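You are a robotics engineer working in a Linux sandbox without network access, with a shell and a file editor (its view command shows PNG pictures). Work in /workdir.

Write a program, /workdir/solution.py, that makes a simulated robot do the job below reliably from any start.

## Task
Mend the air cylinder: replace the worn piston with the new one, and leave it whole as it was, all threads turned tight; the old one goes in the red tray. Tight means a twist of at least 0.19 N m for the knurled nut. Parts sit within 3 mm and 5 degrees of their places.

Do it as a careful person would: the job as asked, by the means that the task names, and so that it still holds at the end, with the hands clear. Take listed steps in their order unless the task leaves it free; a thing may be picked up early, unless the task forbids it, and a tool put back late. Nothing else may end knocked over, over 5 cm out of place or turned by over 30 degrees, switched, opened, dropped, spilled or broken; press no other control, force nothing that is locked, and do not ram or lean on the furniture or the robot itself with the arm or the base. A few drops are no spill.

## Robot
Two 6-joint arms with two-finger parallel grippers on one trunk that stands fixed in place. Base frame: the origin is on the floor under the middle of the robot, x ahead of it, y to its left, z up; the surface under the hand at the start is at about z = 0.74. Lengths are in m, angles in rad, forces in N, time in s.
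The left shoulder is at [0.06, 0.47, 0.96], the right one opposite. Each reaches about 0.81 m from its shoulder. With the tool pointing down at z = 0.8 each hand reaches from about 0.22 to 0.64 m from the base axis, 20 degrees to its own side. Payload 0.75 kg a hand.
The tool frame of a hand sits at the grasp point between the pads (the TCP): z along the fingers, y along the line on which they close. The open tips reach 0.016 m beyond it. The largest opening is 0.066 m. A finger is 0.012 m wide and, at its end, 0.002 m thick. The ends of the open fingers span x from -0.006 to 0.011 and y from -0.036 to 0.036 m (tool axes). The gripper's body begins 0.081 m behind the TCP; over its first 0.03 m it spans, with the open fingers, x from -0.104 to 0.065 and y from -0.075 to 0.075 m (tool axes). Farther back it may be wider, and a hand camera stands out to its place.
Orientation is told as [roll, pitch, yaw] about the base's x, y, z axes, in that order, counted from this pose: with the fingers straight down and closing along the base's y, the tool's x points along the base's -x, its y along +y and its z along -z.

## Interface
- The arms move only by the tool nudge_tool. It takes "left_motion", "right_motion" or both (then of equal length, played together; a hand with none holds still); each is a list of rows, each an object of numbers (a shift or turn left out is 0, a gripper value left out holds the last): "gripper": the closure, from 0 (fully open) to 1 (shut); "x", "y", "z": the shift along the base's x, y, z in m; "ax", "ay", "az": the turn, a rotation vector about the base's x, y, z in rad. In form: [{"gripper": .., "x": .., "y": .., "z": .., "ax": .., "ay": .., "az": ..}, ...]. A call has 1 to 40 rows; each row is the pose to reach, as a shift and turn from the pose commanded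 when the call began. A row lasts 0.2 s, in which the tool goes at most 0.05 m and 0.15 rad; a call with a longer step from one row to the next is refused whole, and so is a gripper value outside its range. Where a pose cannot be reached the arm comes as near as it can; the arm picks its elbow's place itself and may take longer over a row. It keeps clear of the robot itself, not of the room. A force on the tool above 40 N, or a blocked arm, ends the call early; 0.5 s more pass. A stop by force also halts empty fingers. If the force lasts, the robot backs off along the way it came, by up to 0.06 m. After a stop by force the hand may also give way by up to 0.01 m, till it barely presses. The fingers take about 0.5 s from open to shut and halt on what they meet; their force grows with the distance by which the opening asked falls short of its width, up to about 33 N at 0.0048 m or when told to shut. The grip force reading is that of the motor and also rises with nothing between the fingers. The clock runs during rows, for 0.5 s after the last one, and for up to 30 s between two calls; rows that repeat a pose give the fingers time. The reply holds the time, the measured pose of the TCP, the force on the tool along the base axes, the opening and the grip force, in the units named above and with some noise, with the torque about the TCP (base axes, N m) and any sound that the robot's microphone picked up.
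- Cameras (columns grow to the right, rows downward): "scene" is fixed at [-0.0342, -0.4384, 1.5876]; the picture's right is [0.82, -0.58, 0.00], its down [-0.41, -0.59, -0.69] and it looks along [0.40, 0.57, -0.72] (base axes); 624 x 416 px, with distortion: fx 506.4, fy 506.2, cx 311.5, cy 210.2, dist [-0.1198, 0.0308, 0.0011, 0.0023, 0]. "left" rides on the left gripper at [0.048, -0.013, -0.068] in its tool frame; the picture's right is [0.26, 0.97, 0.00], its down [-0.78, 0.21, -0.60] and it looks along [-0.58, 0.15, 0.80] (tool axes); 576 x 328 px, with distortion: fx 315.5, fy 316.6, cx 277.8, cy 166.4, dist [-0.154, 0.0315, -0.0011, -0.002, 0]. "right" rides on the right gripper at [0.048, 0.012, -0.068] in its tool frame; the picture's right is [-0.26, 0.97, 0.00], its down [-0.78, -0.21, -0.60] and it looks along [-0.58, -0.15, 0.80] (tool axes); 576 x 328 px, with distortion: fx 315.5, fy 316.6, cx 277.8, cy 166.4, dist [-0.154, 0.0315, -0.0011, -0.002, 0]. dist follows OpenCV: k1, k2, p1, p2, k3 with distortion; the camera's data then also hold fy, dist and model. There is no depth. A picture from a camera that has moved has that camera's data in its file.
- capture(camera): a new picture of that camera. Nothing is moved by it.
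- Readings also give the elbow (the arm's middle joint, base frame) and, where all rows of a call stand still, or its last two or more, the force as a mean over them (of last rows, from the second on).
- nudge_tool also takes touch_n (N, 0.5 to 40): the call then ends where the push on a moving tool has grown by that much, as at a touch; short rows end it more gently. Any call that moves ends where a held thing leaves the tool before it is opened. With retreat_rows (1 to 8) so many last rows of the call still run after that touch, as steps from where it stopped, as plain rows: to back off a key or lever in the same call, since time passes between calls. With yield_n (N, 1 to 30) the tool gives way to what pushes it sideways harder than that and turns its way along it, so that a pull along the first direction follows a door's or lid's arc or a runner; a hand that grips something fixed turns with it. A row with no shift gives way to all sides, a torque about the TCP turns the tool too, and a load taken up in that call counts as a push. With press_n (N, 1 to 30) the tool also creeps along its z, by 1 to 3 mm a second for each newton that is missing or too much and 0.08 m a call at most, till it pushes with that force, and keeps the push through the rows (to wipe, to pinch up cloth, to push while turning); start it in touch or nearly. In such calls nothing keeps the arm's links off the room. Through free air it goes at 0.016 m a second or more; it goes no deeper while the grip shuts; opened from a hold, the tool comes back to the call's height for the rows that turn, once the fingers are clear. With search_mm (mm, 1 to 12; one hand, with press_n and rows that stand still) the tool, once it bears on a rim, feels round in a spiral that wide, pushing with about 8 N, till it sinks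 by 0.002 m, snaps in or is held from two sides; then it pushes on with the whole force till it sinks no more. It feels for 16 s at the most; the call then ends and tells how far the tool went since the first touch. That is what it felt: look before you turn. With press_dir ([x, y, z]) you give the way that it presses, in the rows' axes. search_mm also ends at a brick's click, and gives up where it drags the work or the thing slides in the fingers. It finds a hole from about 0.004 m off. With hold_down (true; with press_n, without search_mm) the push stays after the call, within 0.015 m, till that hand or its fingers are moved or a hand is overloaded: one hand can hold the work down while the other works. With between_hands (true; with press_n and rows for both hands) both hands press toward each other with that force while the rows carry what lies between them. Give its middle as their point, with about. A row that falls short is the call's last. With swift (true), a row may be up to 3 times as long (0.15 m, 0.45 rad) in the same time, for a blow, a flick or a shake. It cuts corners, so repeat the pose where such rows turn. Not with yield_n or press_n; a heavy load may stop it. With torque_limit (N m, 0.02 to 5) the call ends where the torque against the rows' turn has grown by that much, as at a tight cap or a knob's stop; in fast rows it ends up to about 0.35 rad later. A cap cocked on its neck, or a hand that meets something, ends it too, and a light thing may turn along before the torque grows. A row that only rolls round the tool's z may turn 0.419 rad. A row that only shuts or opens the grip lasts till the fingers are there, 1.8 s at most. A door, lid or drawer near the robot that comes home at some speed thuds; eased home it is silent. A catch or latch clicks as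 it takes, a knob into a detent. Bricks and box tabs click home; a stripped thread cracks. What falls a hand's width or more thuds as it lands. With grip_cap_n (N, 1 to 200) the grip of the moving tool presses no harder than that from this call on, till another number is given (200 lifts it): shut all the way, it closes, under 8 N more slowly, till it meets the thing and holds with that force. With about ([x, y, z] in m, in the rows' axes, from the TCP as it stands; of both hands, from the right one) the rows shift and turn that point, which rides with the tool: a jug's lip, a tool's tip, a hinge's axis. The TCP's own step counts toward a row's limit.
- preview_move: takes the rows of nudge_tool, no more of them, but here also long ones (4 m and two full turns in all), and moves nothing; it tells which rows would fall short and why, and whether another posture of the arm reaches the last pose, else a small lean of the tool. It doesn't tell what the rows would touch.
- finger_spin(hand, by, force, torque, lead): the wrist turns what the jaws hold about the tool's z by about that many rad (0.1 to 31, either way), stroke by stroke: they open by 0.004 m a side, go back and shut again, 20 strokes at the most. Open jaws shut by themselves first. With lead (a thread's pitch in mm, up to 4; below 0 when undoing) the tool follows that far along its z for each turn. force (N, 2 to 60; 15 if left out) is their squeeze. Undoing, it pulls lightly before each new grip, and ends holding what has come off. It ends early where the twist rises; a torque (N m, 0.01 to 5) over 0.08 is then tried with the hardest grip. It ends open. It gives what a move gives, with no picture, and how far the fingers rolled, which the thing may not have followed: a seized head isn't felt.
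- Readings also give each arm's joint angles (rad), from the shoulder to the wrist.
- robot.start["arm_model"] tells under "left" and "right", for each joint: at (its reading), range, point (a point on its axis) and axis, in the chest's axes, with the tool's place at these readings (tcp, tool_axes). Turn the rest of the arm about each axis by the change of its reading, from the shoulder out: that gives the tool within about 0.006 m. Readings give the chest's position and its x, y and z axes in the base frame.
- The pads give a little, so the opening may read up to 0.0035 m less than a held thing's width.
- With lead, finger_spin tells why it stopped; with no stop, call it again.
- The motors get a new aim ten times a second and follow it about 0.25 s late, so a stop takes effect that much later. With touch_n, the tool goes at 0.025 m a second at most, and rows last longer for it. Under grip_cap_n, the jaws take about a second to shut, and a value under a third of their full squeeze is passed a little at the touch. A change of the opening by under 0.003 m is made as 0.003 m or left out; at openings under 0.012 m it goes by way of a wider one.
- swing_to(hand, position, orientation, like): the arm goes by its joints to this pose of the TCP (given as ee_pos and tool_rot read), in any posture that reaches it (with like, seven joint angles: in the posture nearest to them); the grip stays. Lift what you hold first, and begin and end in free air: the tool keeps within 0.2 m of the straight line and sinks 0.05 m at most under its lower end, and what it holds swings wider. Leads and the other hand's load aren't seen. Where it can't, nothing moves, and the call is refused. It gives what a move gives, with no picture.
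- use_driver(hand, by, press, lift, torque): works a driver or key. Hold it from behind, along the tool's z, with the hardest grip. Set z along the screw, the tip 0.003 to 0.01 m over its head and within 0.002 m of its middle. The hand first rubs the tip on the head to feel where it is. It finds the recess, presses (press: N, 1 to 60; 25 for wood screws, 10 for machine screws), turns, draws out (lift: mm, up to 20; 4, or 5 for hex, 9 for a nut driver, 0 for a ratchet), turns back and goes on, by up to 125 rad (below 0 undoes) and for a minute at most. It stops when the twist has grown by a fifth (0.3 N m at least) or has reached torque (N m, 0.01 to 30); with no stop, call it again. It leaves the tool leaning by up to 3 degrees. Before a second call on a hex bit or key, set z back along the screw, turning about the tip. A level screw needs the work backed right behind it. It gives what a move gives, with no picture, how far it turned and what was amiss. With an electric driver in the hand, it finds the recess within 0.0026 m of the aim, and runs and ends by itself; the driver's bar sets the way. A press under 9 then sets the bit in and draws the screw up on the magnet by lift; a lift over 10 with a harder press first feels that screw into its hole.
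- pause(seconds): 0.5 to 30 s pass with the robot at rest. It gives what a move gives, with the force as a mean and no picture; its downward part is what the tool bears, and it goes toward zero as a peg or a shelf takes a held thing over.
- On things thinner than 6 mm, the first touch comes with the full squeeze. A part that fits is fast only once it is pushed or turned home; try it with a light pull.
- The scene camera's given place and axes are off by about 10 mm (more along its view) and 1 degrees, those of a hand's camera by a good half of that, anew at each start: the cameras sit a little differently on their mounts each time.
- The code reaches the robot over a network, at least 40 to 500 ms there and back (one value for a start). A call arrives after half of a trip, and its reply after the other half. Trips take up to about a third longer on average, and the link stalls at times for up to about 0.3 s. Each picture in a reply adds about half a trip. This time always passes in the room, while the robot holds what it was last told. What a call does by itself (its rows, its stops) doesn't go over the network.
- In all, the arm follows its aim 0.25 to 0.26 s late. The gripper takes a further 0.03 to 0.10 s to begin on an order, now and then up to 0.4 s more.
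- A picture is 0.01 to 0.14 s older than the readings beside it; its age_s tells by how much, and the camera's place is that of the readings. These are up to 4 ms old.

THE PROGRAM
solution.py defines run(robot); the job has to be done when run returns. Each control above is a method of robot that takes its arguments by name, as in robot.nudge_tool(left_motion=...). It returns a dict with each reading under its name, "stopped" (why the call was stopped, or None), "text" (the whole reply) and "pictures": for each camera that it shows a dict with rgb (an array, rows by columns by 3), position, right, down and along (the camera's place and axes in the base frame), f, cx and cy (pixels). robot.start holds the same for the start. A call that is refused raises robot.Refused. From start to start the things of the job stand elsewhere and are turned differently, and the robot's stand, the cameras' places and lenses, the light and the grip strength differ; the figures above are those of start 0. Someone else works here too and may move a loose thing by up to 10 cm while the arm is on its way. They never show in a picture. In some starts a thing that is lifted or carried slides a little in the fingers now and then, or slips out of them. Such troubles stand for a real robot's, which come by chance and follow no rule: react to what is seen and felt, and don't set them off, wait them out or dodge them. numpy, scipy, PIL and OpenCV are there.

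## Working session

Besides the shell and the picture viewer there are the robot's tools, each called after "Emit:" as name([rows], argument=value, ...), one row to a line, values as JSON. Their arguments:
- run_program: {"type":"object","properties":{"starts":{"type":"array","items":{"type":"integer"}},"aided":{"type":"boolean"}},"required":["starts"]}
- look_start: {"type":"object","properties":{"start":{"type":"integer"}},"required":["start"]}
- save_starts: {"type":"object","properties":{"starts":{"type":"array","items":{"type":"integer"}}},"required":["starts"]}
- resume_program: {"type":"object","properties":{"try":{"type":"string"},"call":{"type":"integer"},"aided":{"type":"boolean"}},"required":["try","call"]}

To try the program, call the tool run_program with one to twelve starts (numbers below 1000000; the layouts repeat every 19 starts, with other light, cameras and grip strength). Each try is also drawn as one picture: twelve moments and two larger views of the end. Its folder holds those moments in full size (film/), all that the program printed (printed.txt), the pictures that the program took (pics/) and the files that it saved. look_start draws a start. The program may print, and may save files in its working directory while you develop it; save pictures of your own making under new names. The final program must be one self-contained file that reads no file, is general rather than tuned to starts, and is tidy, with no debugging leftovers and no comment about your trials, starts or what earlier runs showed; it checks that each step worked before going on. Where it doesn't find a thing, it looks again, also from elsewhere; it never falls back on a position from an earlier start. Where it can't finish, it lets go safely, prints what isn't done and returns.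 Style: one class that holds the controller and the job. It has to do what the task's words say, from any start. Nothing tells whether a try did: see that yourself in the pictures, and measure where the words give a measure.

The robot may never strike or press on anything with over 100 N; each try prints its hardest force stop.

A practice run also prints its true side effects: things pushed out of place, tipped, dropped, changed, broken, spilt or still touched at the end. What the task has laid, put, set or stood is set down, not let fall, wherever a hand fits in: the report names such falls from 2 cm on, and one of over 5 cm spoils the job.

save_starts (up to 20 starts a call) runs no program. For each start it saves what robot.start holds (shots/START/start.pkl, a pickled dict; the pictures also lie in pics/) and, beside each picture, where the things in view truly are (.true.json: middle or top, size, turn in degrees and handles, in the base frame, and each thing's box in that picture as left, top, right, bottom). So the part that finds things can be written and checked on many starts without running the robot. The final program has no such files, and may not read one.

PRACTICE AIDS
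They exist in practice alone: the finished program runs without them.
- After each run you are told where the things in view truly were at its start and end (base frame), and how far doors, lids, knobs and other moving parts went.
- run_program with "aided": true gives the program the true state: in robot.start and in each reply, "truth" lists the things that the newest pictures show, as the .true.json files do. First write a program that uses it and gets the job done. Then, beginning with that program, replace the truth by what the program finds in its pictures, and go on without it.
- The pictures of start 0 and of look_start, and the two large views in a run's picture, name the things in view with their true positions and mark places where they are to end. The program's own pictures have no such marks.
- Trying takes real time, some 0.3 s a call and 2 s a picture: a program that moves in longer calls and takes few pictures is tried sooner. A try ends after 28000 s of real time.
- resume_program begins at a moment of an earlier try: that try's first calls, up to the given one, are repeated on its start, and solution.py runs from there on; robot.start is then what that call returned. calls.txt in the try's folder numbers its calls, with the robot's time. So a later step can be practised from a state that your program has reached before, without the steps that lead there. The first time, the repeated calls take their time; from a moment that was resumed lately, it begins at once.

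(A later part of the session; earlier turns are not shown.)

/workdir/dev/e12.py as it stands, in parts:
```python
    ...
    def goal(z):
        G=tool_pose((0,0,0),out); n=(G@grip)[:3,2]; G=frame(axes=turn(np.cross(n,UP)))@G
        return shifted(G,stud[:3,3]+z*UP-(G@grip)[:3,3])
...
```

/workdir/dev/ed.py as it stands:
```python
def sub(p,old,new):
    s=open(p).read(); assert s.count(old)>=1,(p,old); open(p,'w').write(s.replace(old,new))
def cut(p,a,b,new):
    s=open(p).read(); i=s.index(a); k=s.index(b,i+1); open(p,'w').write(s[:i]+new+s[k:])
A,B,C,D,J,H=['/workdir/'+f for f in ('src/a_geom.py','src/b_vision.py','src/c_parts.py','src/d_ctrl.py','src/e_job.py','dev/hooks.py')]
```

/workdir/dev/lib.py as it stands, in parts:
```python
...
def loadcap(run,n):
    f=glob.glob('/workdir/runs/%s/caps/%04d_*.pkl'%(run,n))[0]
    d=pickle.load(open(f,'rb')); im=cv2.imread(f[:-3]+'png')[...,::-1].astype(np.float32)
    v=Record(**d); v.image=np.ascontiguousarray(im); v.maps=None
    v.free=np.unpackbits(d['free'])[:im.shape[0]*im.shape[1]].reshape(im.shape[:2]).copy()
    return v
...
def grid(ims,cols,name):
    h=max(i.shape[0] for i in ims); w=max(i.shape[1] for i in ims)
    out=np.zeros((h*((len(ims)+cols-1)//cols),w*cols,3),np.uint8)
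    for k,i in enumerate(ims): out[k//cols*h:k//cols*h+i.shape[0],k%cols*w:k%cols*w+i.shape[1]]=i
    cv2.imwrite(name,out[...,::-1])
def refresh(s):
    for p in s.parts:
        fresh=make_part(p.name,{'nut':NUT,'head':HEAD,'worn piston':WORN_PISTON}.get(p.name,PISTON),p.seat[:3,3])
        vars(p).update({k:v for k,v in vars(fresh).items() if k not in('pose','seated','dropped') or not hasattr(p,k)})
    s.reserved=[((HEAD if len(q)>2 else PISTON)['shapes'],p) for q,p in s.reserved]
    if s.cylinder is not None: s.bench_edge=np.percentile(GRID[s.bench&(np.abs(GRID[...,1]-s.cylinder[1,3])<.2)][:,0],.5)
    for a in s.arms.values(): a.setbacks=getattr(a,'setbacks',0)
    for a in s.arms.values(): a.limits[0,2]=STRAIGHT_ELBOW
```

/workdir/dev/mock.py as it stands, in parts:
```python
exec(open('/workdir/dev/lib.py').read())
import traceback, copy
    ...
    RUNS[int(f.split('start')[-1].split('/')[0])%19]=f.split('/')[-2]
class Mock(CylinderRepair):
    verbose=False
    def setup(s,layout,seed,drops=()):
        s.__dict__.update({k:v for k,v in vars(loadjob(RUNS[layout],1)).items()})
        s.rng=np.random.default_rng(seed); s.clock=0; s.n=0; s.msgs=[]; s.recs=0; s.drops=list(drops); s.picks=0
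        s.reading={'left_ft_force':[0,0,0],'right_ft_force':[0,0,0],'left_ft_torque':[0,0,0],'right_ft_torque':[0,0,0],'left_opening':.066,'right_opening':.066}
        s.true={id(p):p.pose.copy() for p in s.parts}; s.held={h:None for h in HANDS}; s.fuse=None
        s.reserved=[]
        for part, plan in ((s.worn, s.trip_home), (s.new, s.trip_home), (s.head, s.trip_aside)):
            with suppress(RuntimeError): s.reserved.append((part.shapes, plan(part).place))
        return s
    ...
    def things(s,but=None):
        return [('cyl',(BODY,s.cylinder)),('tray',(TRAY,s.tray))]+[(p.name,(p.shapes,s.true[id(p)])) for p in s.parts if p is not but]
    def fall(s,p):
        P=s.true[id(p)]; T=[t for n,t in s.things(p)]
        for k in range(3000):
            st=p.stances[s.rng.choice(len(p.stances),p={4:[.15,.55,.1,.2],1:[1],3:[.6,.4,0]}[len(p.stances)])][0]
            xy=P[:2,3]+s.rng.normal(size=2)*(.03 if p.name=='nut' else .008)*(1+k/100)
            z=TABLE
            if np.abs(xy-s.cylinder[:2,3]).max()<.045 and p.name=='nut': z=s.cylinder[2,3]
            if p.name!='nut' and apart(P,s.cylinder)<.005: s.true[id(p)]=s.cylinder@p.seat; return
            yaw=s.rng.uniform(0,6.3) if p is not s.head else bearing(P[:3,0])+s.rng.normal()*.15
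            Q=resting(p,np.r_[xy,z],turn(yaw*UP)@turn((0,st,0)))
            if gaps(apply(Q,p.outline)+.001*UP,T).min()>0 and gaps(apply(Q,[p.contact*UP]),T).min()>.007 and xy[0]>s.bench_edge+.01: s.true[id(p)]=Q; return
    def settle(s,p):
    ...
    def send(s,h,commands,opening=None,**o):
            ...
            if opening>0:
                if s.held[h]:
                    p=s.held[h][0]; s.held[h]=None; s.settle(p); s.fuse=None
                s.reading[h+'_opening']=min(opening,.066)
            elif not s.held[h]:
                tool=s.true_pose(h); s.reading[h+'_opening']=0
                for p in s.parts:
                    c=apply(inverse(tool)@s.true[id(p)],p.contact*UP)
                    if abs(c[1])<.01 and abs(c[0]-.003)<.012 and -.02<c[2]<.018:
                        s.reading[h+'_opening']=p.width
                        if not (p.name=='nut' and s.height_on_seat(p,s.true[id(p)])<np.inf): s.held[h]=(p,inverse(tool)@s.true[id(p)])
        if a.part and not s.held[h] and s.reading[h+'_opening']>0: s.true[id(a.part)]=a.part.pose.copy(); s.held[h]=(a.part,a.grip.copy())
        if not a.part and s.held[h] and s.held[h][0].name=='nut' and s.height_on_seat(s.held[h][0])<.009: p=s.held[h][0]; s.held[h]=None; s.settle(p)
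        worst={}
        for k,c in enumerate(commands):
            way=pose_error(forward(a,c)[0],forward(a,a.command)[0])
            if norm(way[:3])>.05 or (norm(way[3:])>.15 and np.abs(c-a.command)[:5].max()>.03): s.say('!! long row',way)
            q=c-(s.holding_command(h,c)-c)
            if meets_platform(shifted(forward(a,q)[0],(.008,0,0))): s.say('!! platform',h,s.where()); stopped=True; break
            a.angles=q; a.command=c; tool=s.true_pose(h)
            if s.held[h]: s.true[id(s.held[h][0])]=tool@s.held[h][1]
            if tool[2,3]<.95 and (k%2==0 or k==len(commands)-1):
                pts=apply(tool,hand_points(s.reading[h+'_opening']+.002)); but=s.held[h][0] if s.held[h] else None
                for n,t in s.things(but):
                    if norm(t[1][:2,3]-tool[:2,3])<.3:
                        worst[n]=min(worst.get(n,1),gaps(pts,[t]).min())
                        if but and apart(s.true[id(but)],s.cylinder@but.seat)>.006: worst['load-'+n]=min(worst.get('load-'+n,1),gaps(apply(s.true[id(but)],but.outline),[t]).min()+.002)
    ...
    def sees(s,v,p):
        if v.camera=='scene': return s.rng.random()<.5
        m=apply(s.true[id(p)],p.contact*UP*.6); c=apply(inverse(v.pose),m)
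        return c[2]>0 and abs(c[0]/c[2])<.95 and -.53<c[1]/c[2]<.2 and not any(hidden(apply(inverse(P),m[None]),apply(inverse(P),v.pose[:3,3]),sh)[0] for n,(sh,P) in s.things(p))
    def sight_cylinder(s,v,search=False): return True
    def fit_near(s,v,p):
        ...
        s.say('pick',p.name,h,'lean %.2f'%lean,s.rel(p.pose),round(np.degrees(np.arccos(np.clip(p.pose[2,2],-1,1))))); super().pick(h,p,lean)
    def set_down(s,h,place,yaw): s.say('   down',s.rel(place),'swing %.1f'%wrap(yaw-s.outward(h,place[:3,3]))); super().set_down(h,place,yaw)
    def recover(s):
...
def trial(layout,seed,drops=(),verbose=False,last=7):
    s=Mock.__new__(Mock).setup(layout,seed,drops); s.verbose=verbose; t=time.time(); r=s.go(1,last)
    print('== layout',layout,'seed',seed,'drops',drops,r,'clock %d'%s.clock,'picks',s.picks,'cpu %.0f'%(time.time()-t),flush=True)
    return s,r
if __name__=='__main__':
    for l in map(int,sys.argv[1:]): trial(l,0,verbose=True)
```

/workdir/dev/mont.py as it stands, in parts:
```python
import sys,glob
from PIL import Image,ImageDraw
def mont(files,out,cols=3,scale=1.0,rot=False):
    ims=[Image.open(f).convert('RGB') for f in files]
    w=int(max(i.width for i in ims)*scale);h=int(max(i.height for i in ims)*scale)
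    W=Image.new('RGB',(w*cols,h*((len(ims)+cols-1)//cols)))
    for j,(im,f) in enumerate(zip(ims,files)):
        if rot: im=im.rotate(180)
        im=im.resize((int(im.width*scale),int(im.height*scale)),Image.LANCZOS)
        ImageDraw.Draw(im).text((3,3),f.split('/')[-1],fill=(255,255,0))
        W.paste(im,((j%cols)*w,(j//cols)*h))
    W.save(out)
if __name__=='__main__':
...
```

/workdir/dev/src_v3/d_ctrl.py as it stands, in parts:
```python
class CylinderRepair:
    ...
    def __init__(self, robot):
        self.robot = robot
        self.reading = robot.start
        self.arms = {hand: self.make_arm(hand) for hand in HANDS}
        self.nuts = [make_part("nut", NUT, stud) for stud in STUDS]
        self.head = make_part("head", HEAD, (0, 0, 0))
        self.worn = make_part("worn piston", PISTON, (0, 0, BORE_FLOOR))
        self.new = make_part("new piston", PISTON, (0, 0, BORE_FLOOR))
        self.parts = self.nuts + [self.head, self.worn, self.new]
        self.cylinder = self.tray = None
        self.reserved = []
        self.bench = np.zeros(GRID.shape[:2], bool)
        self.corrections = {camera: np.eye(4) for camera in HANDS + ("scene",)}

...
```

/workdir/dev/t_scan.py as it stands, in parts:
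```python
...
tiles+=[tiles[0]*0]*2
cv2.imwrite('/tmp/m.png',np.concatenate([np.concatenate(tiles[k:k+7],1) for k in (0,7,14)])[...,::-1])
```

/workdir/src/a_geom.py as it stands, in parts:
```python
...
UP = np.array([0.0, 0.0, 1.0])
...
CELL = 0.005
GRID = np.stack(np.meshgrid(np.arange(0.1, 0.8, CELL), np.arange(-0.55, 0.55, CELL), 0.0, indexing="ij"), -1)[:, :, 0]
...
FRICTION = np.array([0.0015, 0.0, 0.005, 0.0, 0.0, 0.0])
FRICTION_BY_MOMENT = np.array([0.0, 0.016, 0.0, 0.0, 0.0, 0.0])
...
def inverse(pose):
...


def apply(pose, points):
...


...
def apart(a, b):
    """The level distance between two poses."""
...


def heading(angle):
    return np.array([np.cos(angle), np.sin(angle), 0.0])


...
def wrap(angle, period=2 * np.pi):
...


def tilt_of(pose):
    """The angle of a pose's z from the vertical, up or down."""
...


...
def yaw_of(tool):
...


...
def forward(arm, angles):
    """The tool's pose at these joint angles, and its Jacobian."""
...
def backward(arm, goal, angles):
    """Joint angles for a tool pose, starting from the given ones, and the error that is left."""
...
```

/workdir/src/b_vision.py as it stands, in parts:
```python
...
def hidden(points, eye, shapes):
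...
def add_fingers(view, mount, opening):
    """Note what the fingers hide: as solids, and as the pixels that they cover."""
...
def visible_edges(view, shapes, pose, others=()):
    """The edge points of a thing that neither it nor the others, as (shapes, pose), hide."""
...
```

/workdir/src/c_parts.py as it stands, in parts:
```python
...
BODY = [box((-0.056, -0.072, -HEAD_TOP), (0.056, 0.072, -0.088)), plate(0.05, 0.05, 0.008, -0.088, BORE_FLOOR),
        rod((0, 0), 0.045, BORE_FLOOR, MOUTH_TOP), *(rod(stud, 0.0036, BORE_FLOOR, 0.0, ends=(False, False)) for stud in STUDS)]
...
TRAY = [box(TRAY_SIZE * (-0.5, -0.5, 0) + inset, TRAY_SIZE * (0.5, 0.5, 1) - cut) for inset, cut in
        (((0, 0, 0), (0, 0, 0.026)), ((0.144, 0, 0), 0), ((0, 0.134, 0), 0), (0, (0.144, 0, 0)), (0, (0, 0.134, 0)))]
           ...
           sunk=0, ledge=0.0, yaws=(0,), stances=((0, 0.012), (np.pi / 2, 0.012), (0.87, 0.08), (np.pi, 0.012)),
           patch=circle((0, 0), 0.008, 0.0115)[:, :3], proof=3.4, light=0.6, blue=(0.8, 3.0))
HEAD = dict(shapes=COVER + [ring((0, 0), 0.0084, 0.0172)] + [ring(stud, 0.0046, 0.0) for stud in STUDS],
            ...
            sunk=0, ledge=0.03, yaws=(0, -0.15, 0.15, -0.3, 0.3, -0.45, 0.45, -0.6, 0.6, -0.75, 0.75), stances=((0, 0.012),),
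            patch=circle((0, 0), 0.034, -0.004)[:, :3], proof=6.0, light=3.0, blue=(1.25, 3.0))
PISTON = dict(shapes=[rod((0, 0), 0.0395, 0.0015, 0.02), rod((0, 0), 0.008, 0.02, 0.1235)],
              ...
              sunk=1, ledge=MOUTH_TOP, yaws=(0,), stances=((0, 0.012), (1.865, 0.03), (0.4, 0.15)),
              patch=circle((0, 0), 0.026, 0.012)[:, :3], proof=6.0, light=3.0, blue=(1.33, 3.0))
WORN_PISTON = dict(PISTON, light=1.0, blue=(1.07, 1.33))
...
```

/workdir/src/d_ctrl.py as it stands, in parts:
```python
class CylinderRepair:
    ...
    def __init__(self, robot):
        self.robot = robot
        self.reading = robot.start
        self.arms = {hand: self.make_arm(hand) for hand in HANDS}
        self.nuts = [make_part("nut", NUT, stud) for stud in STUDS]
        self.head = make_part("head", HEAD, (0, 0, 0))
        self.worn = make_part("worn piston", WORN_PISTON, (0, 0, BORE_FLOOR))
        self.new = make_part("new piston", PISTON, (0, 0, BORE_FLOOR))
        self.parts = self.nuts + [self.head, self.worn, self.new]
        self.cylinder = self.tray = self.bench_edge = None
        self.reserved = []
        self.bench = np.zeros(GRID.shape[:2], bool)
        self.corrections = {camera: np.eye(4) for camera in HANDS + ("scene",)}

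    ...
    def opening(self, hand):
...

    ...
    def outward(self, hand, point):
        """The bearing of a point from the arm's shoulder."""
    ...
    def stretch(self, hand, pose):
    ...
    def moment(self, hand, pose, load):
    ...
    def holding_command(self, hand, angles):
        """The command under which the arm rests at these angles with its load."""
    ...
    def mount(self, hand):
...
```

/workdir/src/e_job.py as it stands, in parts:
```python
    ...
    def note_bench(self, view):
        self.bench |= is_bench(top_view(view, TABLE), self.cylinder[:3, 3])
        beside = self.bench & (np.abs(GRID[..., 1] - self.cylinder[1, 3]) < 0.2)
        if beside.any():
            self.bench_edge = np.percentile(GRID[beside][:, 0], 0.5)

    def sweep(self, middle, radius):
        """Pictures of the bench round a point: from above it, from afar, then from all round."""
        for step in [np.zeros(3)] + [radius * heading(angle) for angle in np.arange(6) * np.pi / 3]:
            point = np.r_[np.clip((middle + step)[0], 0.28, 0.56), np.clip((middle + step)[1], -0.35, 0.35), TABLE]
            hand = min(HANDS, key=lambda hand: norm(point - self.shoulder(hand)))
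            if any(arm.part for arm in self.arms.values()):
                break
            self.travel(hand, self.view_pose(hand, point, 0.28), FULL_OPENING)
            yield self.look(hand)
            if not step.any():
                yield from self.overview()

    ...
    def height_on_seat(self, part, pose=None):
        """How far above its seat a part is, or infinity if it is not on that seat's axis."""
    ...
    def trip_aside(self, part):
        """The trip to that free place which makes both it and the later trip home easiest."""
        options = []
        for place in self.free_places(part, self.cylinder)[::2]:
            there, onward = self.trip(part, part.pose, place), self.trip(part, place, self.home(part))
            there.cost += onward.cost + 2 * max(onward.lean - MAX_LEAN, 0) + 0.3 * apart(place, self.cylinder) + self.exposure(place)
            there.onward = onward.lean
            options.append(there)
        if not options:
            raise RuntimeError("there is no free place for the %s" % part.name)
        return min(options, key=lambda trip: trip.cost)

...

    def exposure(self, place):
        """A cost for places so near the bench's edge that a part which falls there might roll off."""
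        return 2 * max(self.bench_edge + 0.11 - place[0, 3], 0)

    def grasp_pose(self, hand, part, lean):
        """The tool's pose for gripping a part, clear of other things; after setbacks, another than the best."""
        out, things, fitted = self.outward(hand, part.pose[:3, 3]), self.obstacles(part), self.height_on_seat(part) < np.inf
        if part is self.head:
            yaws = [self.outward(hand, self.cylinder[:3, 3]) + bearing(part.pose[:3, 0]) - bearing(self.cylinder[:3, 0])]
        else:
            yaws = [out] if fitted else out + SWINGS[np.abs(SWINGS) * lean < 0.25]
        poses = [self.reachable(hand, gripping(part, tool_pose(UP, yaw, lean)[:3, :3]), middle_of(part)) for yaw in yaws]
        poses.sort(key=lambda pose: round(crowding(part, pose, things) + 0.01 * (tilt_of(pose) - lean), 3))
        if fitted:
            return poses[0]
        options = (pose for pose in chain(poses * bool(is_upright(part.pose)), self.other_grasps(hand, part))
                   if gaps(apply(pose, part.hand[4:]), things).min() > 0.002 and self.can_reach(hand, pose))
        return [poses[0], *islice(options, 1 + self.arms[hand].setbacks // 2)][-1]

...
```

```bash
cd /workdir; python3 - <<'EOF'
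exec(open('dev/ed.py').read())
M='/workdir/dev/mock.py'
sub(M,"""            q=c-(s.holding_command(h,c)-c)
""","""            q=c-(s.holding_command(h,c)-c); fr=FRICTION+FRICTION_BY_MOMENT*s.moment(h,forward(a,q)[0],a.load); q=np.clip(a.angles,q-fr,q+fr)
""")
sub(M,"""        m=apply(s.true[id(p)],p.contact*UP*.6); c=apply(inverse(v.pose),m)
        return c[2]>0 and abs(c[0]/c[2])<.95 and -.53<c[1]/c[2]<.2 and not any(hidden(apply(inverse(P),m[None]),apply(inverse(P),v.pose[:3,3]),sh)[0] for n,(sh,P) in s.things(p))
""","""        w=copy.copy(CAM); w.free=np.ones_like(CAM.free); add_fingers(w,s.mount(v.camera),s.opening(v.camera)); B=inverse(v.pose)
        E=visible_edges(w,p.shapes[p.sunk*(s.height_on_seat(p,s.true[id(p)])<1):],B@s.true[id(p)],[(sh,B@P) for n,(sh,P) in s.things(p)])
        return len(E)>(36 if p.name=='nut' else 45) and apply(B@s.true[id(p)],E[:,:3])[:,2].min()>0
""")
sub(M,"class Mock(","CAM=loadcap('027_start10',207)\nclass Mock(")
EOF
cat > dev/map.py <<'EOF'
exec(open('/workdir/dev/mock.py').read())
def draw(s,extra=()):
    sc=4; im=np.repeat(np.repeat((s.bench[...,None]*np.array([150,120,80])).astype(np.uint8),sc,0),sc,1).copy()
    def px(p): return ((np.asarray(p)[...,[1,0]]-GRID[0,0,[1,0]])/CELL*sc+sc/2).round().astype(np.int32)
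    for (shapes,P),col in [((BODY,s.cylinder),(200,200,200)),((TRAY,s.tray),(255,0,0))]+[(r,(0,120,255)) for r in s.reserved]+[((p.shapes,s.true[id(p)]),(0,255,0)) for p in s.parts]+[(e,(255,255,0)) for e in extra]:
        for sh in shapes:
            if sh.planes is not None: cv2.polylines(im,[cv2.convexHull(px(apply(P,sh.corners)))],True,col,1)
    return np.ascontiguousarray(im[::-1,::-1][120:-30,70:-20])
if __name__=='__main__':
    ims=[]
    for l in map(int,sys.argv[1:]):
        s,r=trial(l,0,last=2); im=draw(s); cv2.putText(im,str(l),(5,20),0,.7,(255,255,255)); ims.append(im); print(*[m for m in s.msgs if m.startswith('!!')],sep='\n')
    grid(ims,2,'/tmp/m.png')
EOF
python3 dev/map.py 0 1 2 4 10 18
```

```text
t=8 pick nut right lean 0.00 [-38, -38, 0] 0
t=106    down [94, -117, -98] swing 0.5
t=136 pick nut right lean 0.00 [-38, 38, 0] 0
t=234    down [-36, -257, -98] swing 0.0
t=266 pick nut right lean 0.00 [38, -38, 0] 0
t=364    down [44, -247, -98] swing 0.0
t=396 pick nut right lean 0.00 [38, 38, 0] 0
t=494    down [94, -217, -98] swing 0.0
t=526 pick head right lean 0.05 [0, 0, 0] 0
t=531 !! recover the fingers missed the head persist attempt pick pick
t=539 pick head right lean 0.05 [0, 0, 0] 0
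t=544 !! recover the fingers missed the head persist attempt pick pick
t=552 pick head right lean 0.05 [0, 0, 0] 0
t=557 !! recover the fingers missed the head persist attempt pick pick
t=565 pick head right lean 0.05 [0, 0, 0] 0
t=569 !! recover the fingers missed the head persist attempt pick pick
t=578 pick head right lean 0.05 [0, 0, 0] 0
t=582 !! recover the fingers missed the head persist attempt pick pick
t=590 pick head right lean 0.05 [0, 0, 0] 0
t=595 !! recover the fingers missed the head persist attempt pick pick
t=603 pick head right lean 0.05 [0, 0, 0] 0
t=608 !! recover the fingers missed the head persist attempt pick pick
t=616 pick head right lean 0.05 [0, 0, 0] 0
t=621 !! recover the fingers missed the head persist attempt pick pick
t=629 pick head right lean 0.05 [0, 0, 0] 0
t=634 !! recover the fingers missed the head persist attempt pick pick
t=661 pick head left lean 0.42 [0, 0, 0] 0
t=666 !! recover the fingers missed the head persist attempt pick pick
t=693 pick head right lean 0.05 [0, 0, 0] 0
t=697 !! recover the fingers missed the head persist attempt pick pick
t=724 pick head left lean 0.42 [0, 0, 0] 0
t=729 !! recover the fingers missed the head persist attempt pick pick
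== layout 0 seed 0 drops () FAIL the fingers missed the head clock 734 picks 16 cpu 13
t=9 pick nut right lean 0.00 [-38, -38, 0] 0
t=107    down [95, -130, -98] swing 0.0
t=137 pick nut right lean 0.10 [38, 38, 0] 0
t=235    down [-65, -240, -98] swing 0.0
t=268 pick nut right lean 0.00 [-38, 38, 0] 0
t=366    down [15, -240, -98] swing 0.0
t=398 pick nut right lean 0.00 [38, -38, 0] 0
t=495    down [85, -220, -98] swing 0.0
t=527 pick head right lean 0.25 [0, 0, 0] 0
t=531 !! recover the fingers missed the head persist attempt pick pick
t=539 pick head right lean 0.25 [0, 0, 0] 0
t=544 !! recover the fingers missed the head persist attempt pick pick
t=552 pick head right lean 0.25 [0, 0, 0] 0
t=557 !! recover the fingers missed the head persist attempt pick pick
t=565 pick head right lean 0.25 [0, 0, 0] 0
t=570 !! recover the fingers missed the head persist attempt pick pick
t=578 pick head right lean 0.25 [0, 0, 0] 0
t=583 !! recover the fingers missed the head persist attempt pick pick
t=591 pick head right lean 0.25 [0, 0, 0] 0
t=596 !! recover the fingers missed the head persist attempt pick pick
t=604 pick head right lean 0.25 [0, 0, 0] 0
t=609 !! recover the fingers missed the head persist attempt pick pick
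t=617 pick head right lean 0.25 [0, 0, 0] 0
t=622 !! recover the fingers missed the head persist attempt pick pick
t=630 pick head right lean 0.25 [0, 0, 0] 0
t=635 !! recover the fingers missed the head persist attempt pick pick
t=643 pick head right lean 0.25 [0, 0, 0] 0
t=647 !! recover the fingers missed the head persist attempt pick pick
t=656 pick head right lean 0.25 [0, 0, 0] 0
t=660 !! recover the fingers missed the head persist attempt pick pick
t=668 pick head right lean 0.25 [0, 0, 0] 0
t=673 !! recover the fingers missed the head persist attempt pick pick
== layout 1 seed 0 drops () FAIL the fingers missed the head clock 679 picks 16 cpu 13
t=9 pick nut right lean 0.00 [-37, -39, 0] 0
t=107    down [80, -128, -98] swing 0.0
t=137 pick nut right lean 0.00 [37, 39, 0] 0
t=235    down [-60, 122, -98] swing 1.0
t=266 pick nut right lean 0.00 [-39, 37, 0] 0
t=364    down [60, -188, -98] swing 0.0
t=395 pick nut right lean 0.00 [39, -37, 0] 0
t=493    down [0, -248, -98] swing 0.0
t=524 pick head right lean 0.00 [0, 0, 0] 0
t=529 !! recover the fingers missed the head persist attempt pick pick
t=537 pick head right lean 0.00 [0, 0, 0] 0
t=542 !! recover the fingers missed the head persist attempt pick pick
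t=550 pick head right lean 0.00 [0, 0, 0] 0
t=555 !! recover the fingers missed the head persist attempt pick pick
t=563 pick head right lean 0.00 [0, 0, 0] 0
t=568 !! recover the fingers missed the head persist attempt pick pick
t=576 pick head right lean 0.00 [0, 0, 0] 0
t=581 !! recover the fingers missed the head persist attempt pick pick
t=589 pick head right lean 0.00 [0, 0, 0] 0
t=594 !! recover the fingers missed the head persist attempt pick pick
t=602 pick head right lean 0.00 [0, 0, 0] 0
t=607 !! recover the fingers missed the head persist attempt pick pick
t=615 pick head right lean 0.00 [0, 0, 0] 0
t=619 !! recover the fingers missed the head persist attempt pick pick
t=628 pick head right lean 0.00 [0, 0, 0] 0
t=632 !! recover the fingers missed the head persist attempt pick pick
t=640 pick head right lean 0.00 [0, 0, 0] 0
t=645 !! recover the fingers missed the head persist attempt pick pick
t=653 pick head right lean 0.00 [0, 0, 0] 0
t=658 !! recover the fingers missed the head persist attempt pick pick
t=666 pick head right lean 0.00 [0, 0, 0] 0
t=671 !! recover the fingers missed the head persist attempt pick pick
== layout 2 seed 0 drops () FAIL the fingers missed the head clock 676 picks 16 cpu 13
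t=10 pick nut left lean 0.00 [-38, -38, 0] 0
t=108    down [-103, 113, -98] swing -1.0
t=140 pick nut left lean 0.00 [38, 38, 0] 0
t=238    down [-23, 273, -98] swing 0.0
t=270 pick nut left lean 0.00 [-38, 38, 0] 0
t=368    down [-73, 293, -98] swing 0.0
t=413 pick nut right lean 0.18 [38, -38, 0] 0
t=510    down [47, -147, -98] swing 0.0
t=553 pick head left lean 0.36 [0, 0, 0] 0
t=558 !! recover the fingers missed the head persist attempt pick pick
t=566 pick head left lean 0.36 [0, 0, 0] 0
t=571 !! recover the fingers missed the head persist attempt pick pick
t=579 pick head left lean 0.36 [0, 0, 0] 0
t=584 !! recover the fingers missed the head persist attempt pick pick
t=592 pick head left lean 0.36 [0, 0, 0] 0
t=597 !! recover the fingers missed the head persist attempt pick pick
t=605 pick head left lean 0.36 [0, 0, 0] 0
t=610 !! recover the fingers missed the head persist attempt pick pick
t=618 pick head left lean 0.36 [0, 0, 0] 0
t=623 !! recover the fingers missed the head persist attempt pick pick
t=631 pick head left lean 0.36 [0, 0, 0] 0
t=636 !! recover the fingers missed the head persist attempt pick pick
t=644 pick head left lean 0.36 [0, 0, 0] 0
t=648 !! recover the fingers missed the head persist attempt pick pick
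t=657 pick head left lean 0.36 [0, 0, 0] 0
t=661 !! recover the fingers missed the head persist attempt pick pick
t=669 pick head left lean 0.36 [0, 0, 0] 0
t=674 !! recover the fingers missed the head persist attempt pick pick
t=682 pick head left lean 0.36 [0, 0, 0] 0
t=687 !! recover the fingers missed the head persist attempt pick pick
t=695 pick head left lean 0.36 [0, 0, 0] 0
t=700 !! recover the fingers missed the head persist attempt pick pick
== layout 4 seed 0 drops () FAIL the fingers missed the head clock 705 picks 16 cpu 17
t=9 pick nut right lean 0.00 [-38, -38, 0] 0
t=107    down [91, -160, -98] swing 0.0
t=138 pick nut right lean 0.00 [38, 38, 0] 0
t=235    down [-29, -240, -98] swing 0.0
t=268 pick nut right lean 0.00 [-38, 38, 0] 0
t=366    down [81, -220, -98] swing 0.0
t=398 pick nut right lean 0.00 [38, -38, 0] 0
t=496    down [31, -250, -98] swing 0.0
t=527 pick head right lean 0.00 [0, 0, 0] 0
t=532 !! recover the fingers missed the head persist attempt pick pick
t=540 pick head right lean 0.00 [0, 0, 0] 0
t=545 !! recover the fingers missed the head persist attempt pick pick
t=553 pick head right lean 0.00 [0, 0, 0] 0
t=558 !! recover the fingers missed the head persist attempt pick pick
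t=566 pick head right lean 0.00 [0, 0, 0] 0
t=571 !! recover the fingers missed the head persist attempt pick pick
t=579 pick head right lean 0.00 [0, 0, 0] 0
t=584 !! recover the fingers missed the head persist attempt pick pick
t=592 pick head right lean 0.00 [0, 0, 0] 0
t=596 !! recover the fingers missed the head persist attempt pick pick
t=605 pick head right lean 0.00 [0, 0, 0] 0
t=609 !! recover the fingers missed the head persist attempt pick pick
t=617 pick head right lean 0.00 [0, 0, 0] 0
t=622 !! recover the fingers missed the head persist attempt pick pick
t=630 pick head right lean 0.00 [0, 0, 0] 0
t=635 !! recover the fingers missed the head persist attempt pick pick
t=643 pick head right lean 0.00 [0, 0, 0] 0
t=648 !! recover the fingers missed the head persist attempt pick pick
t=656 pick head right lean 0.00 [0, 0, 0] 0
t=661 !! recover the fingers missed the head persist attempt pick pick
t=669 pick head right lean 0.00 [0, 0, 0] 0
t=674 !! recover the fingers missed the head persist attempt pick pick
== layout 10 seed 0 drops () FAIL the fingers missed the head clock 679 picks 16 cpu 14
t=9 pick nut right lean 0.00 [-38, -38, 0] 0
t=107    down [-51, -211, -98] swing 0.0
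t=138 pick nut right lean 0.07 [38, 38, 0] 0
t=236    down [9, -211, -98] swing 0.0
t=268 pick nut right lean 0.00 [-38, 38, 0] 0
t=366    down [-11, -261, -98] swing 0.0
t=398 pick nut right lean 0.00 [38, -38, 0] 0
t=496    down [69, -241, -98] swing 0.0
t=528 pick head right lean 0.21 [0, 0, 0] 0
t=532 !! recover the fingers missed the head persist attempt pick pick
t=540 pick head right lean 0.21 [0, 0, 0] 0
t=545 !! recover the fingers missed the head persist attempt pick pick
t=553 pick head right lean 0.21 [0, 0, 0] 0
t=558 !! recover the fingers missed the head persist attempt pick pick
t=566 pick head right lean 0.21 [0, 0, 0] 0
t=571 !! recover the fingers missed the head persist attempt pick pick
t=579 pick head right lean 0.21 [0, 0, 0] 0
t=584 !! recover the fingers missed the head persist attempt pick pick
t=592 pick head right lean 0.21 [0, 0, 0] 0
t=597 !! recover the fingers missed the head persist attempt pick pick
t=605 pick head right lean 0.21 [0, 0, 0] 0
t=610 !! recover the fingers missed the head persist attempt pick pick
t=618 pick head right lean 0.21 [0, 0, 0] 0
t=623 !! recover the fingers missed the head persist attempt pick pick
t=631 pick head right lean 0.21 [0, 0, 0] 0
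t=636 !! recover the fingers missed the head persist attempt pick pick
t=644 pick head right lean 0.21 [0, 0, 0] 0
t=648 !! recover the fingers missed the head persist attempt pick pick
t=657 pick head right lean 0.21 [0, 0, 0] 0
t=661 !! recover the fingers missed the head persist attempt pick pick
t=669 pick head right lean 0.21 [0, 0, 0] 0
t=674 !! recover the fingers missed the head persist attempt pick pick
== layout 18 seed 0 drops () FAIL the fingers missed the head clock 680 picks 16 cpu 15
== layout 0 seed 0 drops () ok clock 516 picks 4 cpu 10

== layout 1 seed 0 drops () ok clock 517 picks 4 cpu 11

== layout 2 seed 0 drops () ok clock 515 picks 4 cpu 10

== layout 4 seed 0 drops () ok clock 531 picks 4 cpu 12

== layout 10 seed 0 drops () ok clock 517 picks 4 cpu 11

== layout 18 seed 0 drops () ok clock 518 picks 4 cpu 11
```

View /tmp/m.png

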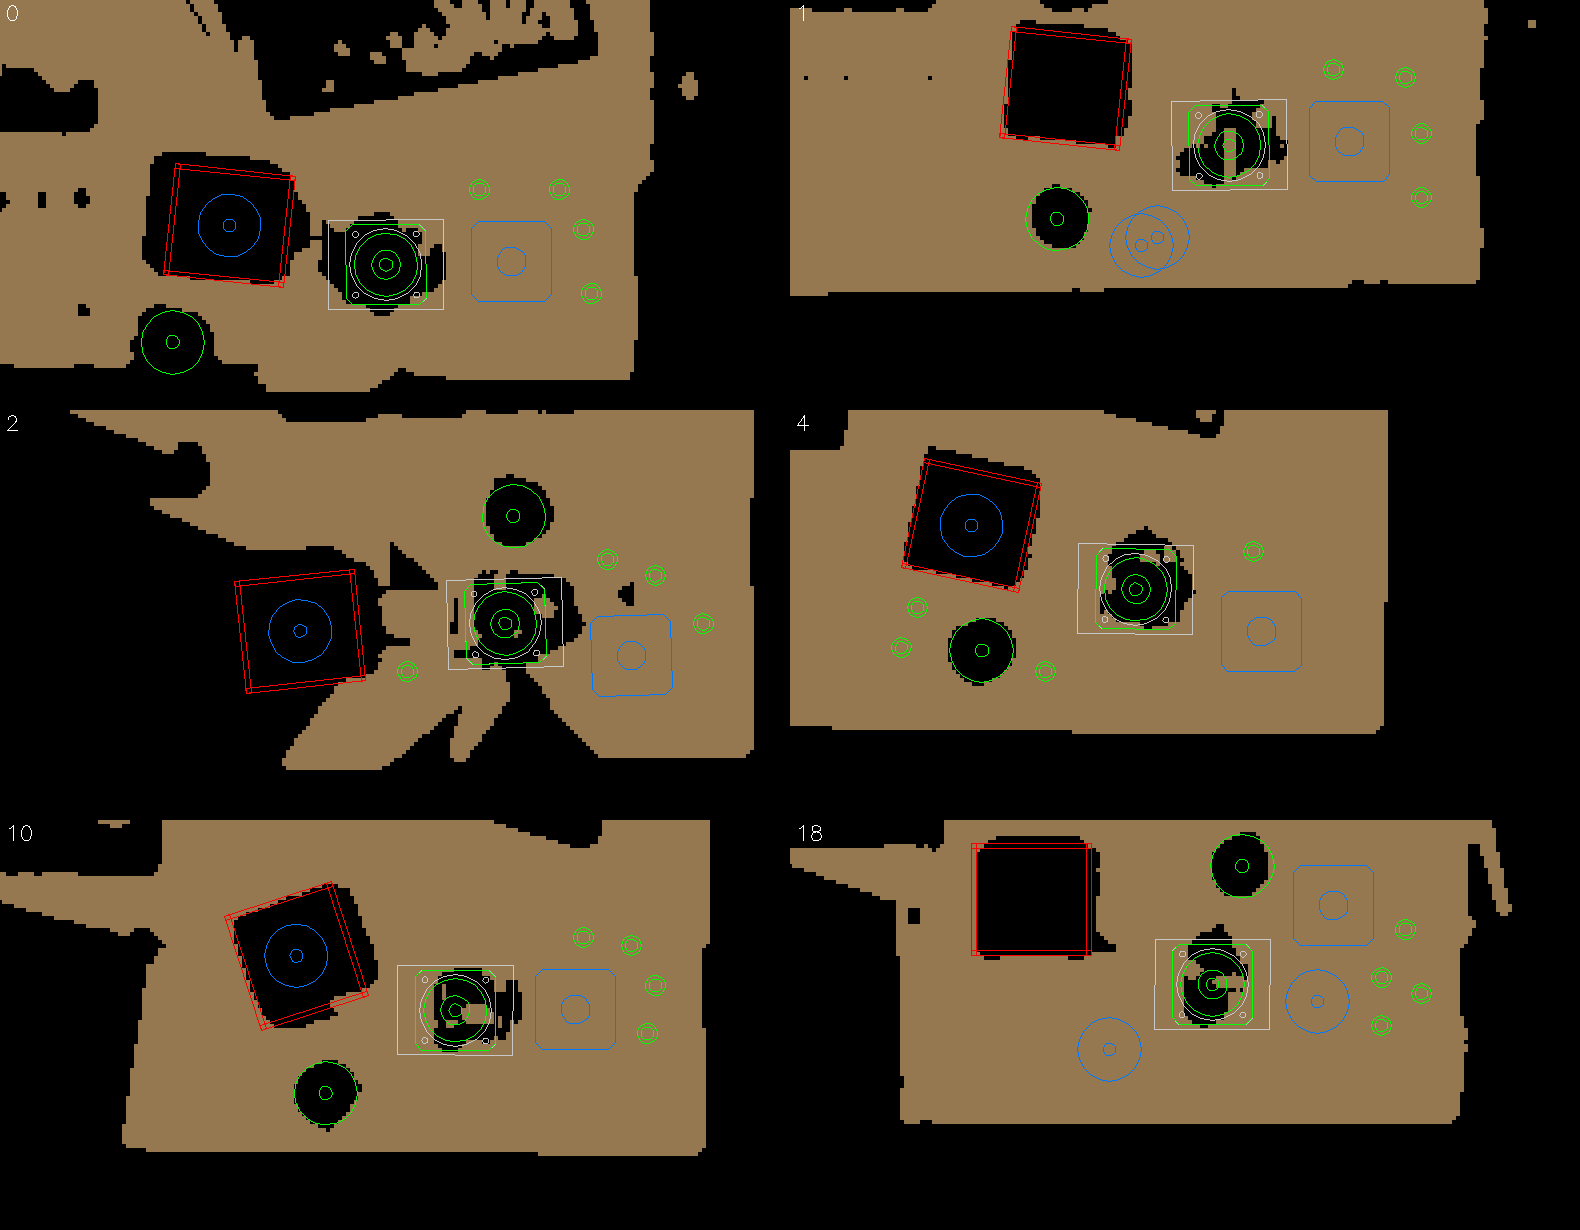

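```bash
cd /workdir; python3 - <<'EOF'
exec(open('dev/ed.py').read())
M='/workdir/dev/mock.py'
sub(M,"if abs(c[1])<.01 and abs","if p.width>s.reading[h+'_opening'] and abs(c[1])<.01 and abs")
sub(M,"if __name__=='__main__':\n    for l in map(int,sys.argv[1:]): trial(l,0,verbose=True)","if sys.argv[0].endswith('mock.py'):\n    for l in map(int,sys.argv[1:]): trial(l,0,verbose=True)")
cut(J,"        beside = self.bench &","\n    def sweep",'''        cells = cv2.findNonZero(cv2.morphologyEx(self.bench.astype(np.uint8), cv2.MORPH_OPEN, np.ones((9, 9))))
        if cells is not None:
            whole = cv2.fillConvexPoly(np.zeros(self.bench.shape, np.uint8), cv2.convexHull(cells), 1)
            self.inland = cv2.distanceTransform(whole, cv2.DIST_L2, 5) * CELL
''')
cut(J,"    def exposure(","    def grasp_pose",'''    def exposure(self, part, place):
        """A cost for places so near the bench's edge that a part which falls there might go over it."""
        return 2 * max(part.margin - self.inland[cell_of(place[:3, 3])], 0)

''')
sub(J,"self.exposure(place)\n            there.onward","self.exposure(part, place)\n            there.onward")
sub(J,"+ self.exposure(place)","+ self.exposure(arm.part, place)")
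sub(J,"+ 0.3 * apart(place, self.cylinder) +","+ 0.3 * abs(apart(place, self.cylinder) - part.away) +")
sub(D,"self.cylinder = self.tray = self.bench_edge = None","self.cylinder = self.tray = None")
sub(D,"        self.bench = np.zeros(GRID.shape[:2], bool)\n","        self.bench, self.inland = np.zeros(GRID.shape[:2], bool), np.zeros(GRID.shape[:2])\n")
sub(A,"def heading(angle):",'''def cell_of(point):
    """The index of the grid's cell nearest to a point."""
    return tuple(((point - GRID[0, 0])[:2] / CELL).round().astype(int).clip(0, np.array(GRID.shape[:2]) - 1))


def heading(angle):''')
sub(C,"proof=3.4,","margin=0.11, away=0.0, proof=3.4,")
sub(C,"proof=6.0, light=3.0, blue=(1.25","margin=0.08, away=0.24, proof=6.0, light=3.0, blue=(1.25")
sub(C,"proof=6.0, light=3.0, blue=(1.33","margin=0.1, away=0.0, proof=6.0, light=3.0, blue=(1.33")
for f in (H,'/workdir/dev/lib.py'):
    sub(f,"    if s.cylinder is not None: s.bench_edge=np.percentile(GRID[s.bench&(np.abs(GRID[...,1]-s.cylinder[1,3])<.2)][:,0],.5)\n","    if s.bench.any(): s.inland=cv2.distanceTransform(cv2.fillConvexPoly(np.zeros(s.bench.shape,np.uint8),cv2.convexHull(cv2.findNonZero(cv2.morphologyEx(s.bench.astype(np.uint8),cv2.MORPH_OPEN,np.ones((9,9))))),1),cv2.DIST_L2,5)*CELL\n")
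sub(M,"xy[0]>s.bench_edge+.01","s.inland[cell_of(np.r_[xy,0])]>.012")
sub('/workdir/dev/map.py',"last=2","last=7")
sub('/workdir/dev/map.py',"im=draw(s);","im=draw(s,s.spots);")
sub(M,"s.picks=0\n","s.picks=0; s.spots=[]\n")
sub(M,"    def set_down(s,h,place,yaw): ","    def set_down(s,h,place,yaw): s.spots.append((s.arms[h].part.shapes,place)); ")
sub('/workdir/dev/map.py',"[(r,(0,120,255)) for r in s.reserved]+","")
sub('/workdir/dev/map.py',"print(*[m for m in s.msgs if m.startswith('!!')],sep='\\n')","print(*[m for m in s.msgs if m.startswith('!!')][:8],sep='\\n')")
sub('/workdir/dev/map.py',"grid(ims,2,'/tmp/m.png')","grid([cv2.resize(i,None,fx=.6,fy=.6,interpolation=cv2.INTER_AREA) for i in ims],3,'/tmp/m%s.png'%sys.argv[1])")
EOF
(python3 dev/map.py 0 1 2 3 4 5 7 > /tmp/a.txt 2>&1 & python3 dev/map.py 10 11 13 15 17 18 > /tmp/b.txt 2>&1; wait); cat /tmp/a.txt /tmp/b.txt | cut -c1-170; python3 dev/mont.py /tmp/m.png 1 1 /tmp/m0.png /tmp/m10.png
```

```text
== layout 0 seed 0 drops () ok clock 1233 picks 12 cpu 25

== layout 1 seed 0 drops () ok clock 1291 picks 14 cpu 27

== layout 2 seed 0 drops () ok clock 1218 picks 12 cpu 26

== layout 3 seed 0 drops () ok clock 1261 picks 12 cpu 28

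== layout 4 seed 0 drops () ok clock 1389 picks 14 cpu 39
!! recover a pose is out of the right arm's reach persist attempt locate travel park cross move follow solve
== layout 5 seed 0 drops () ok clock 1210 picks 12 cpu 28

== layout 7 seed 0 drops () ok clock 1355 picks 13 cpu 29
!! recover a pose is out of the right arm's reach persist attempt lower_head travel cross solve
!! recover a pose is out of the right arm's reach persist attempt locate travel park cross move follow solve
== layout 10 seed 0 drops () ok clock 1210 picks 12 cpu 25

== layout 11 seed 0 drops () ok clock 1257 picks 13 cpu 27

== layout 13 seed 0 drops () ok clock 1248 picks 13 cpu 29

== layout 15 seed 0 drops () ok clock 1232 picks 12 cpu 28

== layout 17 seed 0 drops () ok clock 1263 picks 13 cpu 33

== layout 18 seed 0 drops () ok clock 1308 picks 14 cpu 35
```

View /tmp/m.png

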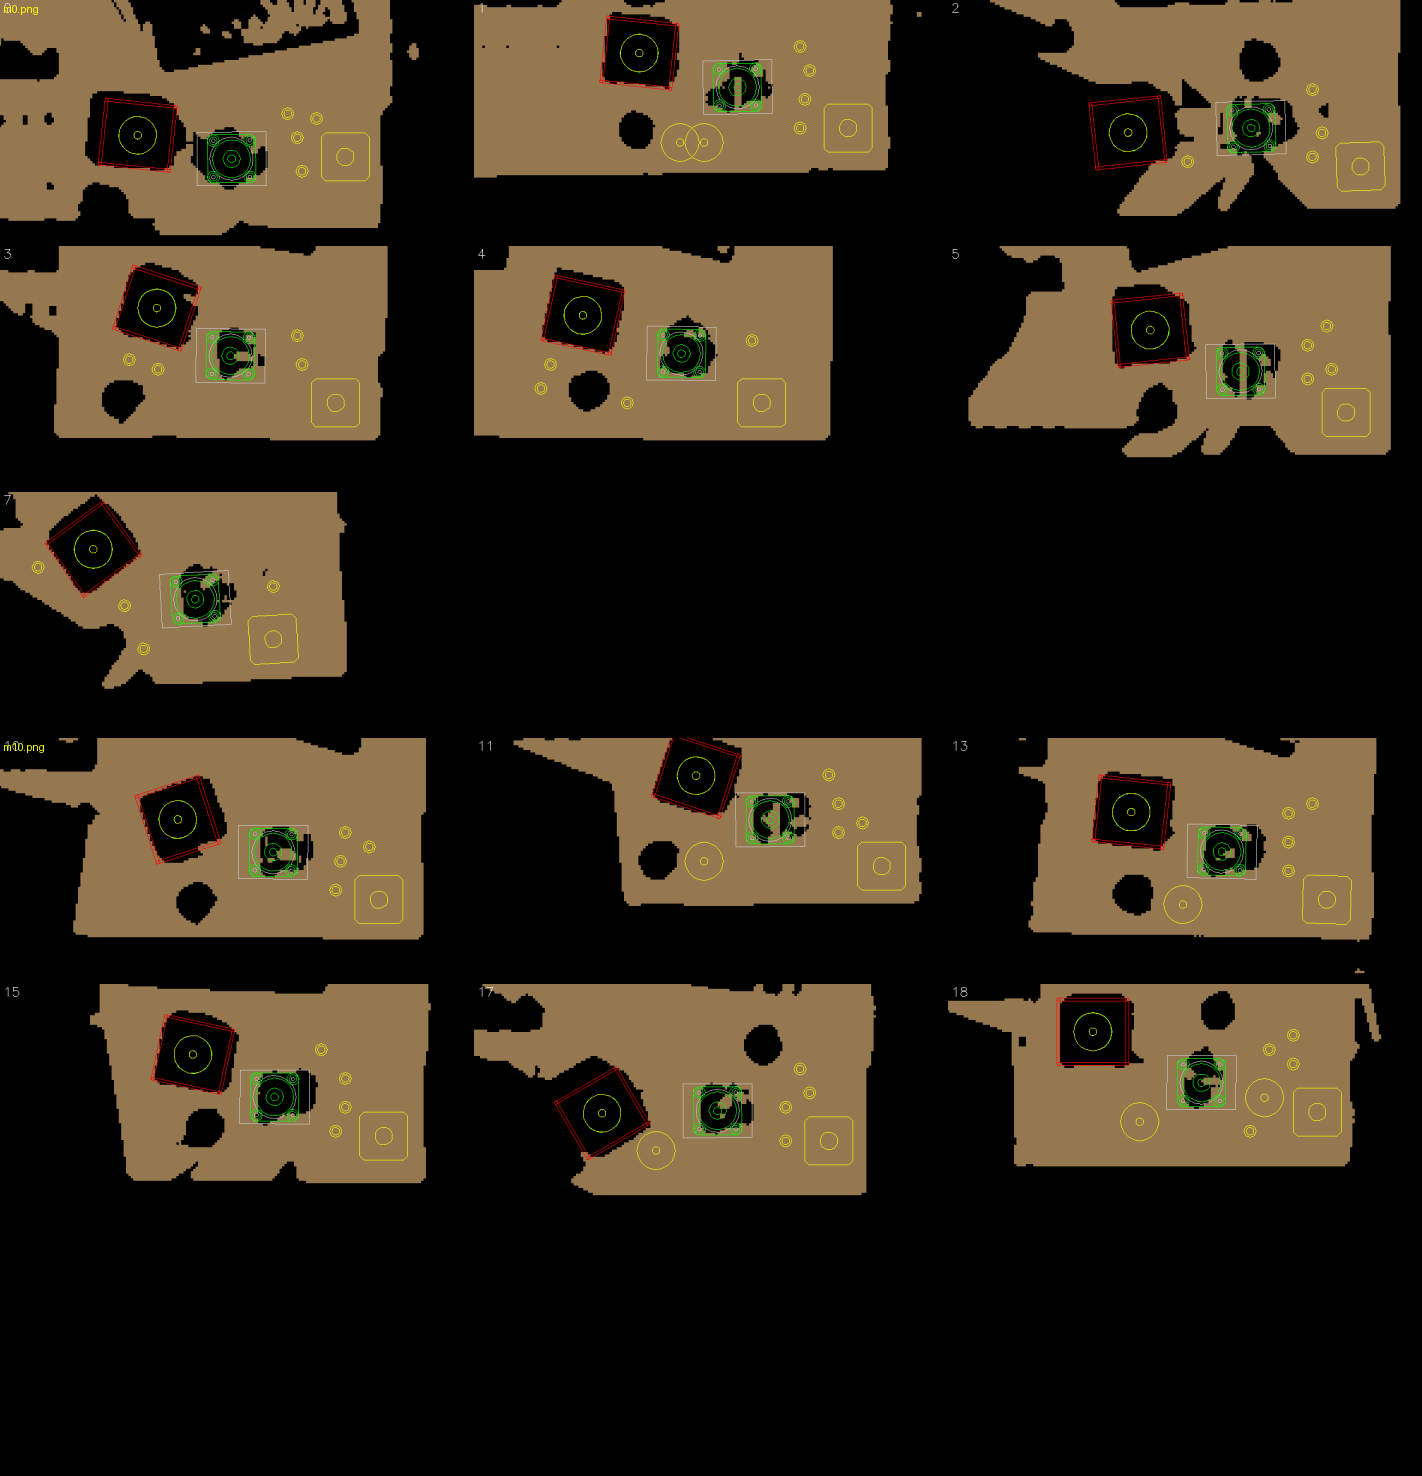

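```bash
cd /workdir; cat > /tmp/d.py <<'EOF'
exec(open('/workdir/dev/mock.py').read())
_s=Mock.solve
def solve(s,h,goal,near=None):
    try: return _s(s,h,goal,near)
    except RuntimeError:
        if 'can_reach' not in [f.name for f in traceback.extract_stack()]:
            a=s.arms[h]; print('FAIL solve',h,'stretch %.3f'%s.stretch(h,goal),goal[:3,3],'tilt %.2f'%tilt_of(goal),'yaw-out %.2f'%wrap(yaw_of(goal)-s.outward(h,goal[:3,3])),'near',near,'angles',a.angles,'got',backward(a,goal,a.angles if near is None else near), a.limits)
        raise
Mock.solve=solve
for l in (4,7):
    s,r=trial(l,0,last=6); print(*s.msgs[8:],sep='\n')
EOF
python3 /tmp/d.py | cut -c1-330
```

```text
FAIL solve right stretch 0.434 [ 0.4094 -0.0117  0.935 ] tilt 1.00 yaw-out -1.95 near [ 0.9178  0.4559  1.7002 -1.1211 -0.0312  2.9808] angles [ 0.9471  0.5265  1.613  -0.0167 -0.0043  1.9804] got (array([ 0.8988,  0.3727,  1.8198, -0.8584, -0.0774,  2.6418]), np.float64(1.7944529639990492e-08)) [[-3.0543 -1.8151  0.23   -3.0543
 [ 3.0543  1.2217  3.1067  3.0543  2.1991  3.0543]]
== layout 4 seed 0 drops () ok clock 899 picks 10 cpu 23
pick head left lean 0.36 [0, 0, 0] 0
   down [-103, -167, -82] swing 0.0
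pick worn piston left lean 0.24 [0, 0, -68] 0
   down [80, 205, -94] swing 0.0
pick new piston left lean 0.24 [-76, 193, -99] 0
pick head right lean 1.03 [-103, -167, -82] 0
   down [-103, -167, -82] swing 0.0
pick head right lean 1.03 [-103, -167, -82] 0
   down [-103, -167, -82] swing 0.0
pick head right lean 1.03 [-103, -167, -82] 0
!! recover a pose is out of the right arm's reach persist attempt locate travel park cross move follow solve solve
FAIL solve right stretch 0.463 [0.4205 0.048  0.9507] tilt 1.03 yaw-out -0.00 near None angles [ 1.0435  0.5045  2.3553 -2.6643  0.7959  3.0349] got (array([ 0.9502,  0.4976,  1.5619, -2.5419, -0.0704,  2.518 ]), np.float64(2.7502778526811156e-09)) [[-3.0543 -1.8151  0.23   -3.0543 -1.8326 -3.0543]
 [ 3.0543  1.2217  3.1067  3.0543  2.1991  3.0543]]
FAIL solve right stretch 0.429 [0.4128 0.0097 0.9362] tilt 0.99 yaw-out -1.94 near [ 0.9089  0.4469  1.7101 -1.1329 -0.0262  3.0142] angles [ 0.9401  0.5226  1.6177  0.0144 -0.0004  1.9745] got (array([ 0.8982,  0.4243,  1.7219, -1.6488, -0.1156,  3.0543]), np.float64(0.2421916282238895)) [[-3.0543 -1.8151  0.23   -3.0543 -1.832
 [ 3.0543  1.2217  3.1067  3.0543  2.1991  3.0543]]
== layout 7 seed 0 drops () ok clock 861 picks 9 cpu 20
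pick head left lean 0.36 [0, 0, 0] 0
   down [-84, -162, -82] swing 0.0
pick worn piston left lean 0.24 [0, 0, -68] 0
   down [104, 212, -94] swing 0.0
pick new piston left lean 0.24 [-104, 199, -98] 0
pick head right lean 1.03 [-84, -162, -82] 0
!! recover a pose is out of the right arm's reach persist attempt lower_head travel cross solve solve
   down [-84, -162, -82] swing -0.5
pick head right lean 1.03 [-86, -164, -82] 0
!! recover a pose is out of the right arm's reach persist attempt locate travel park cross move follow solve solve
```

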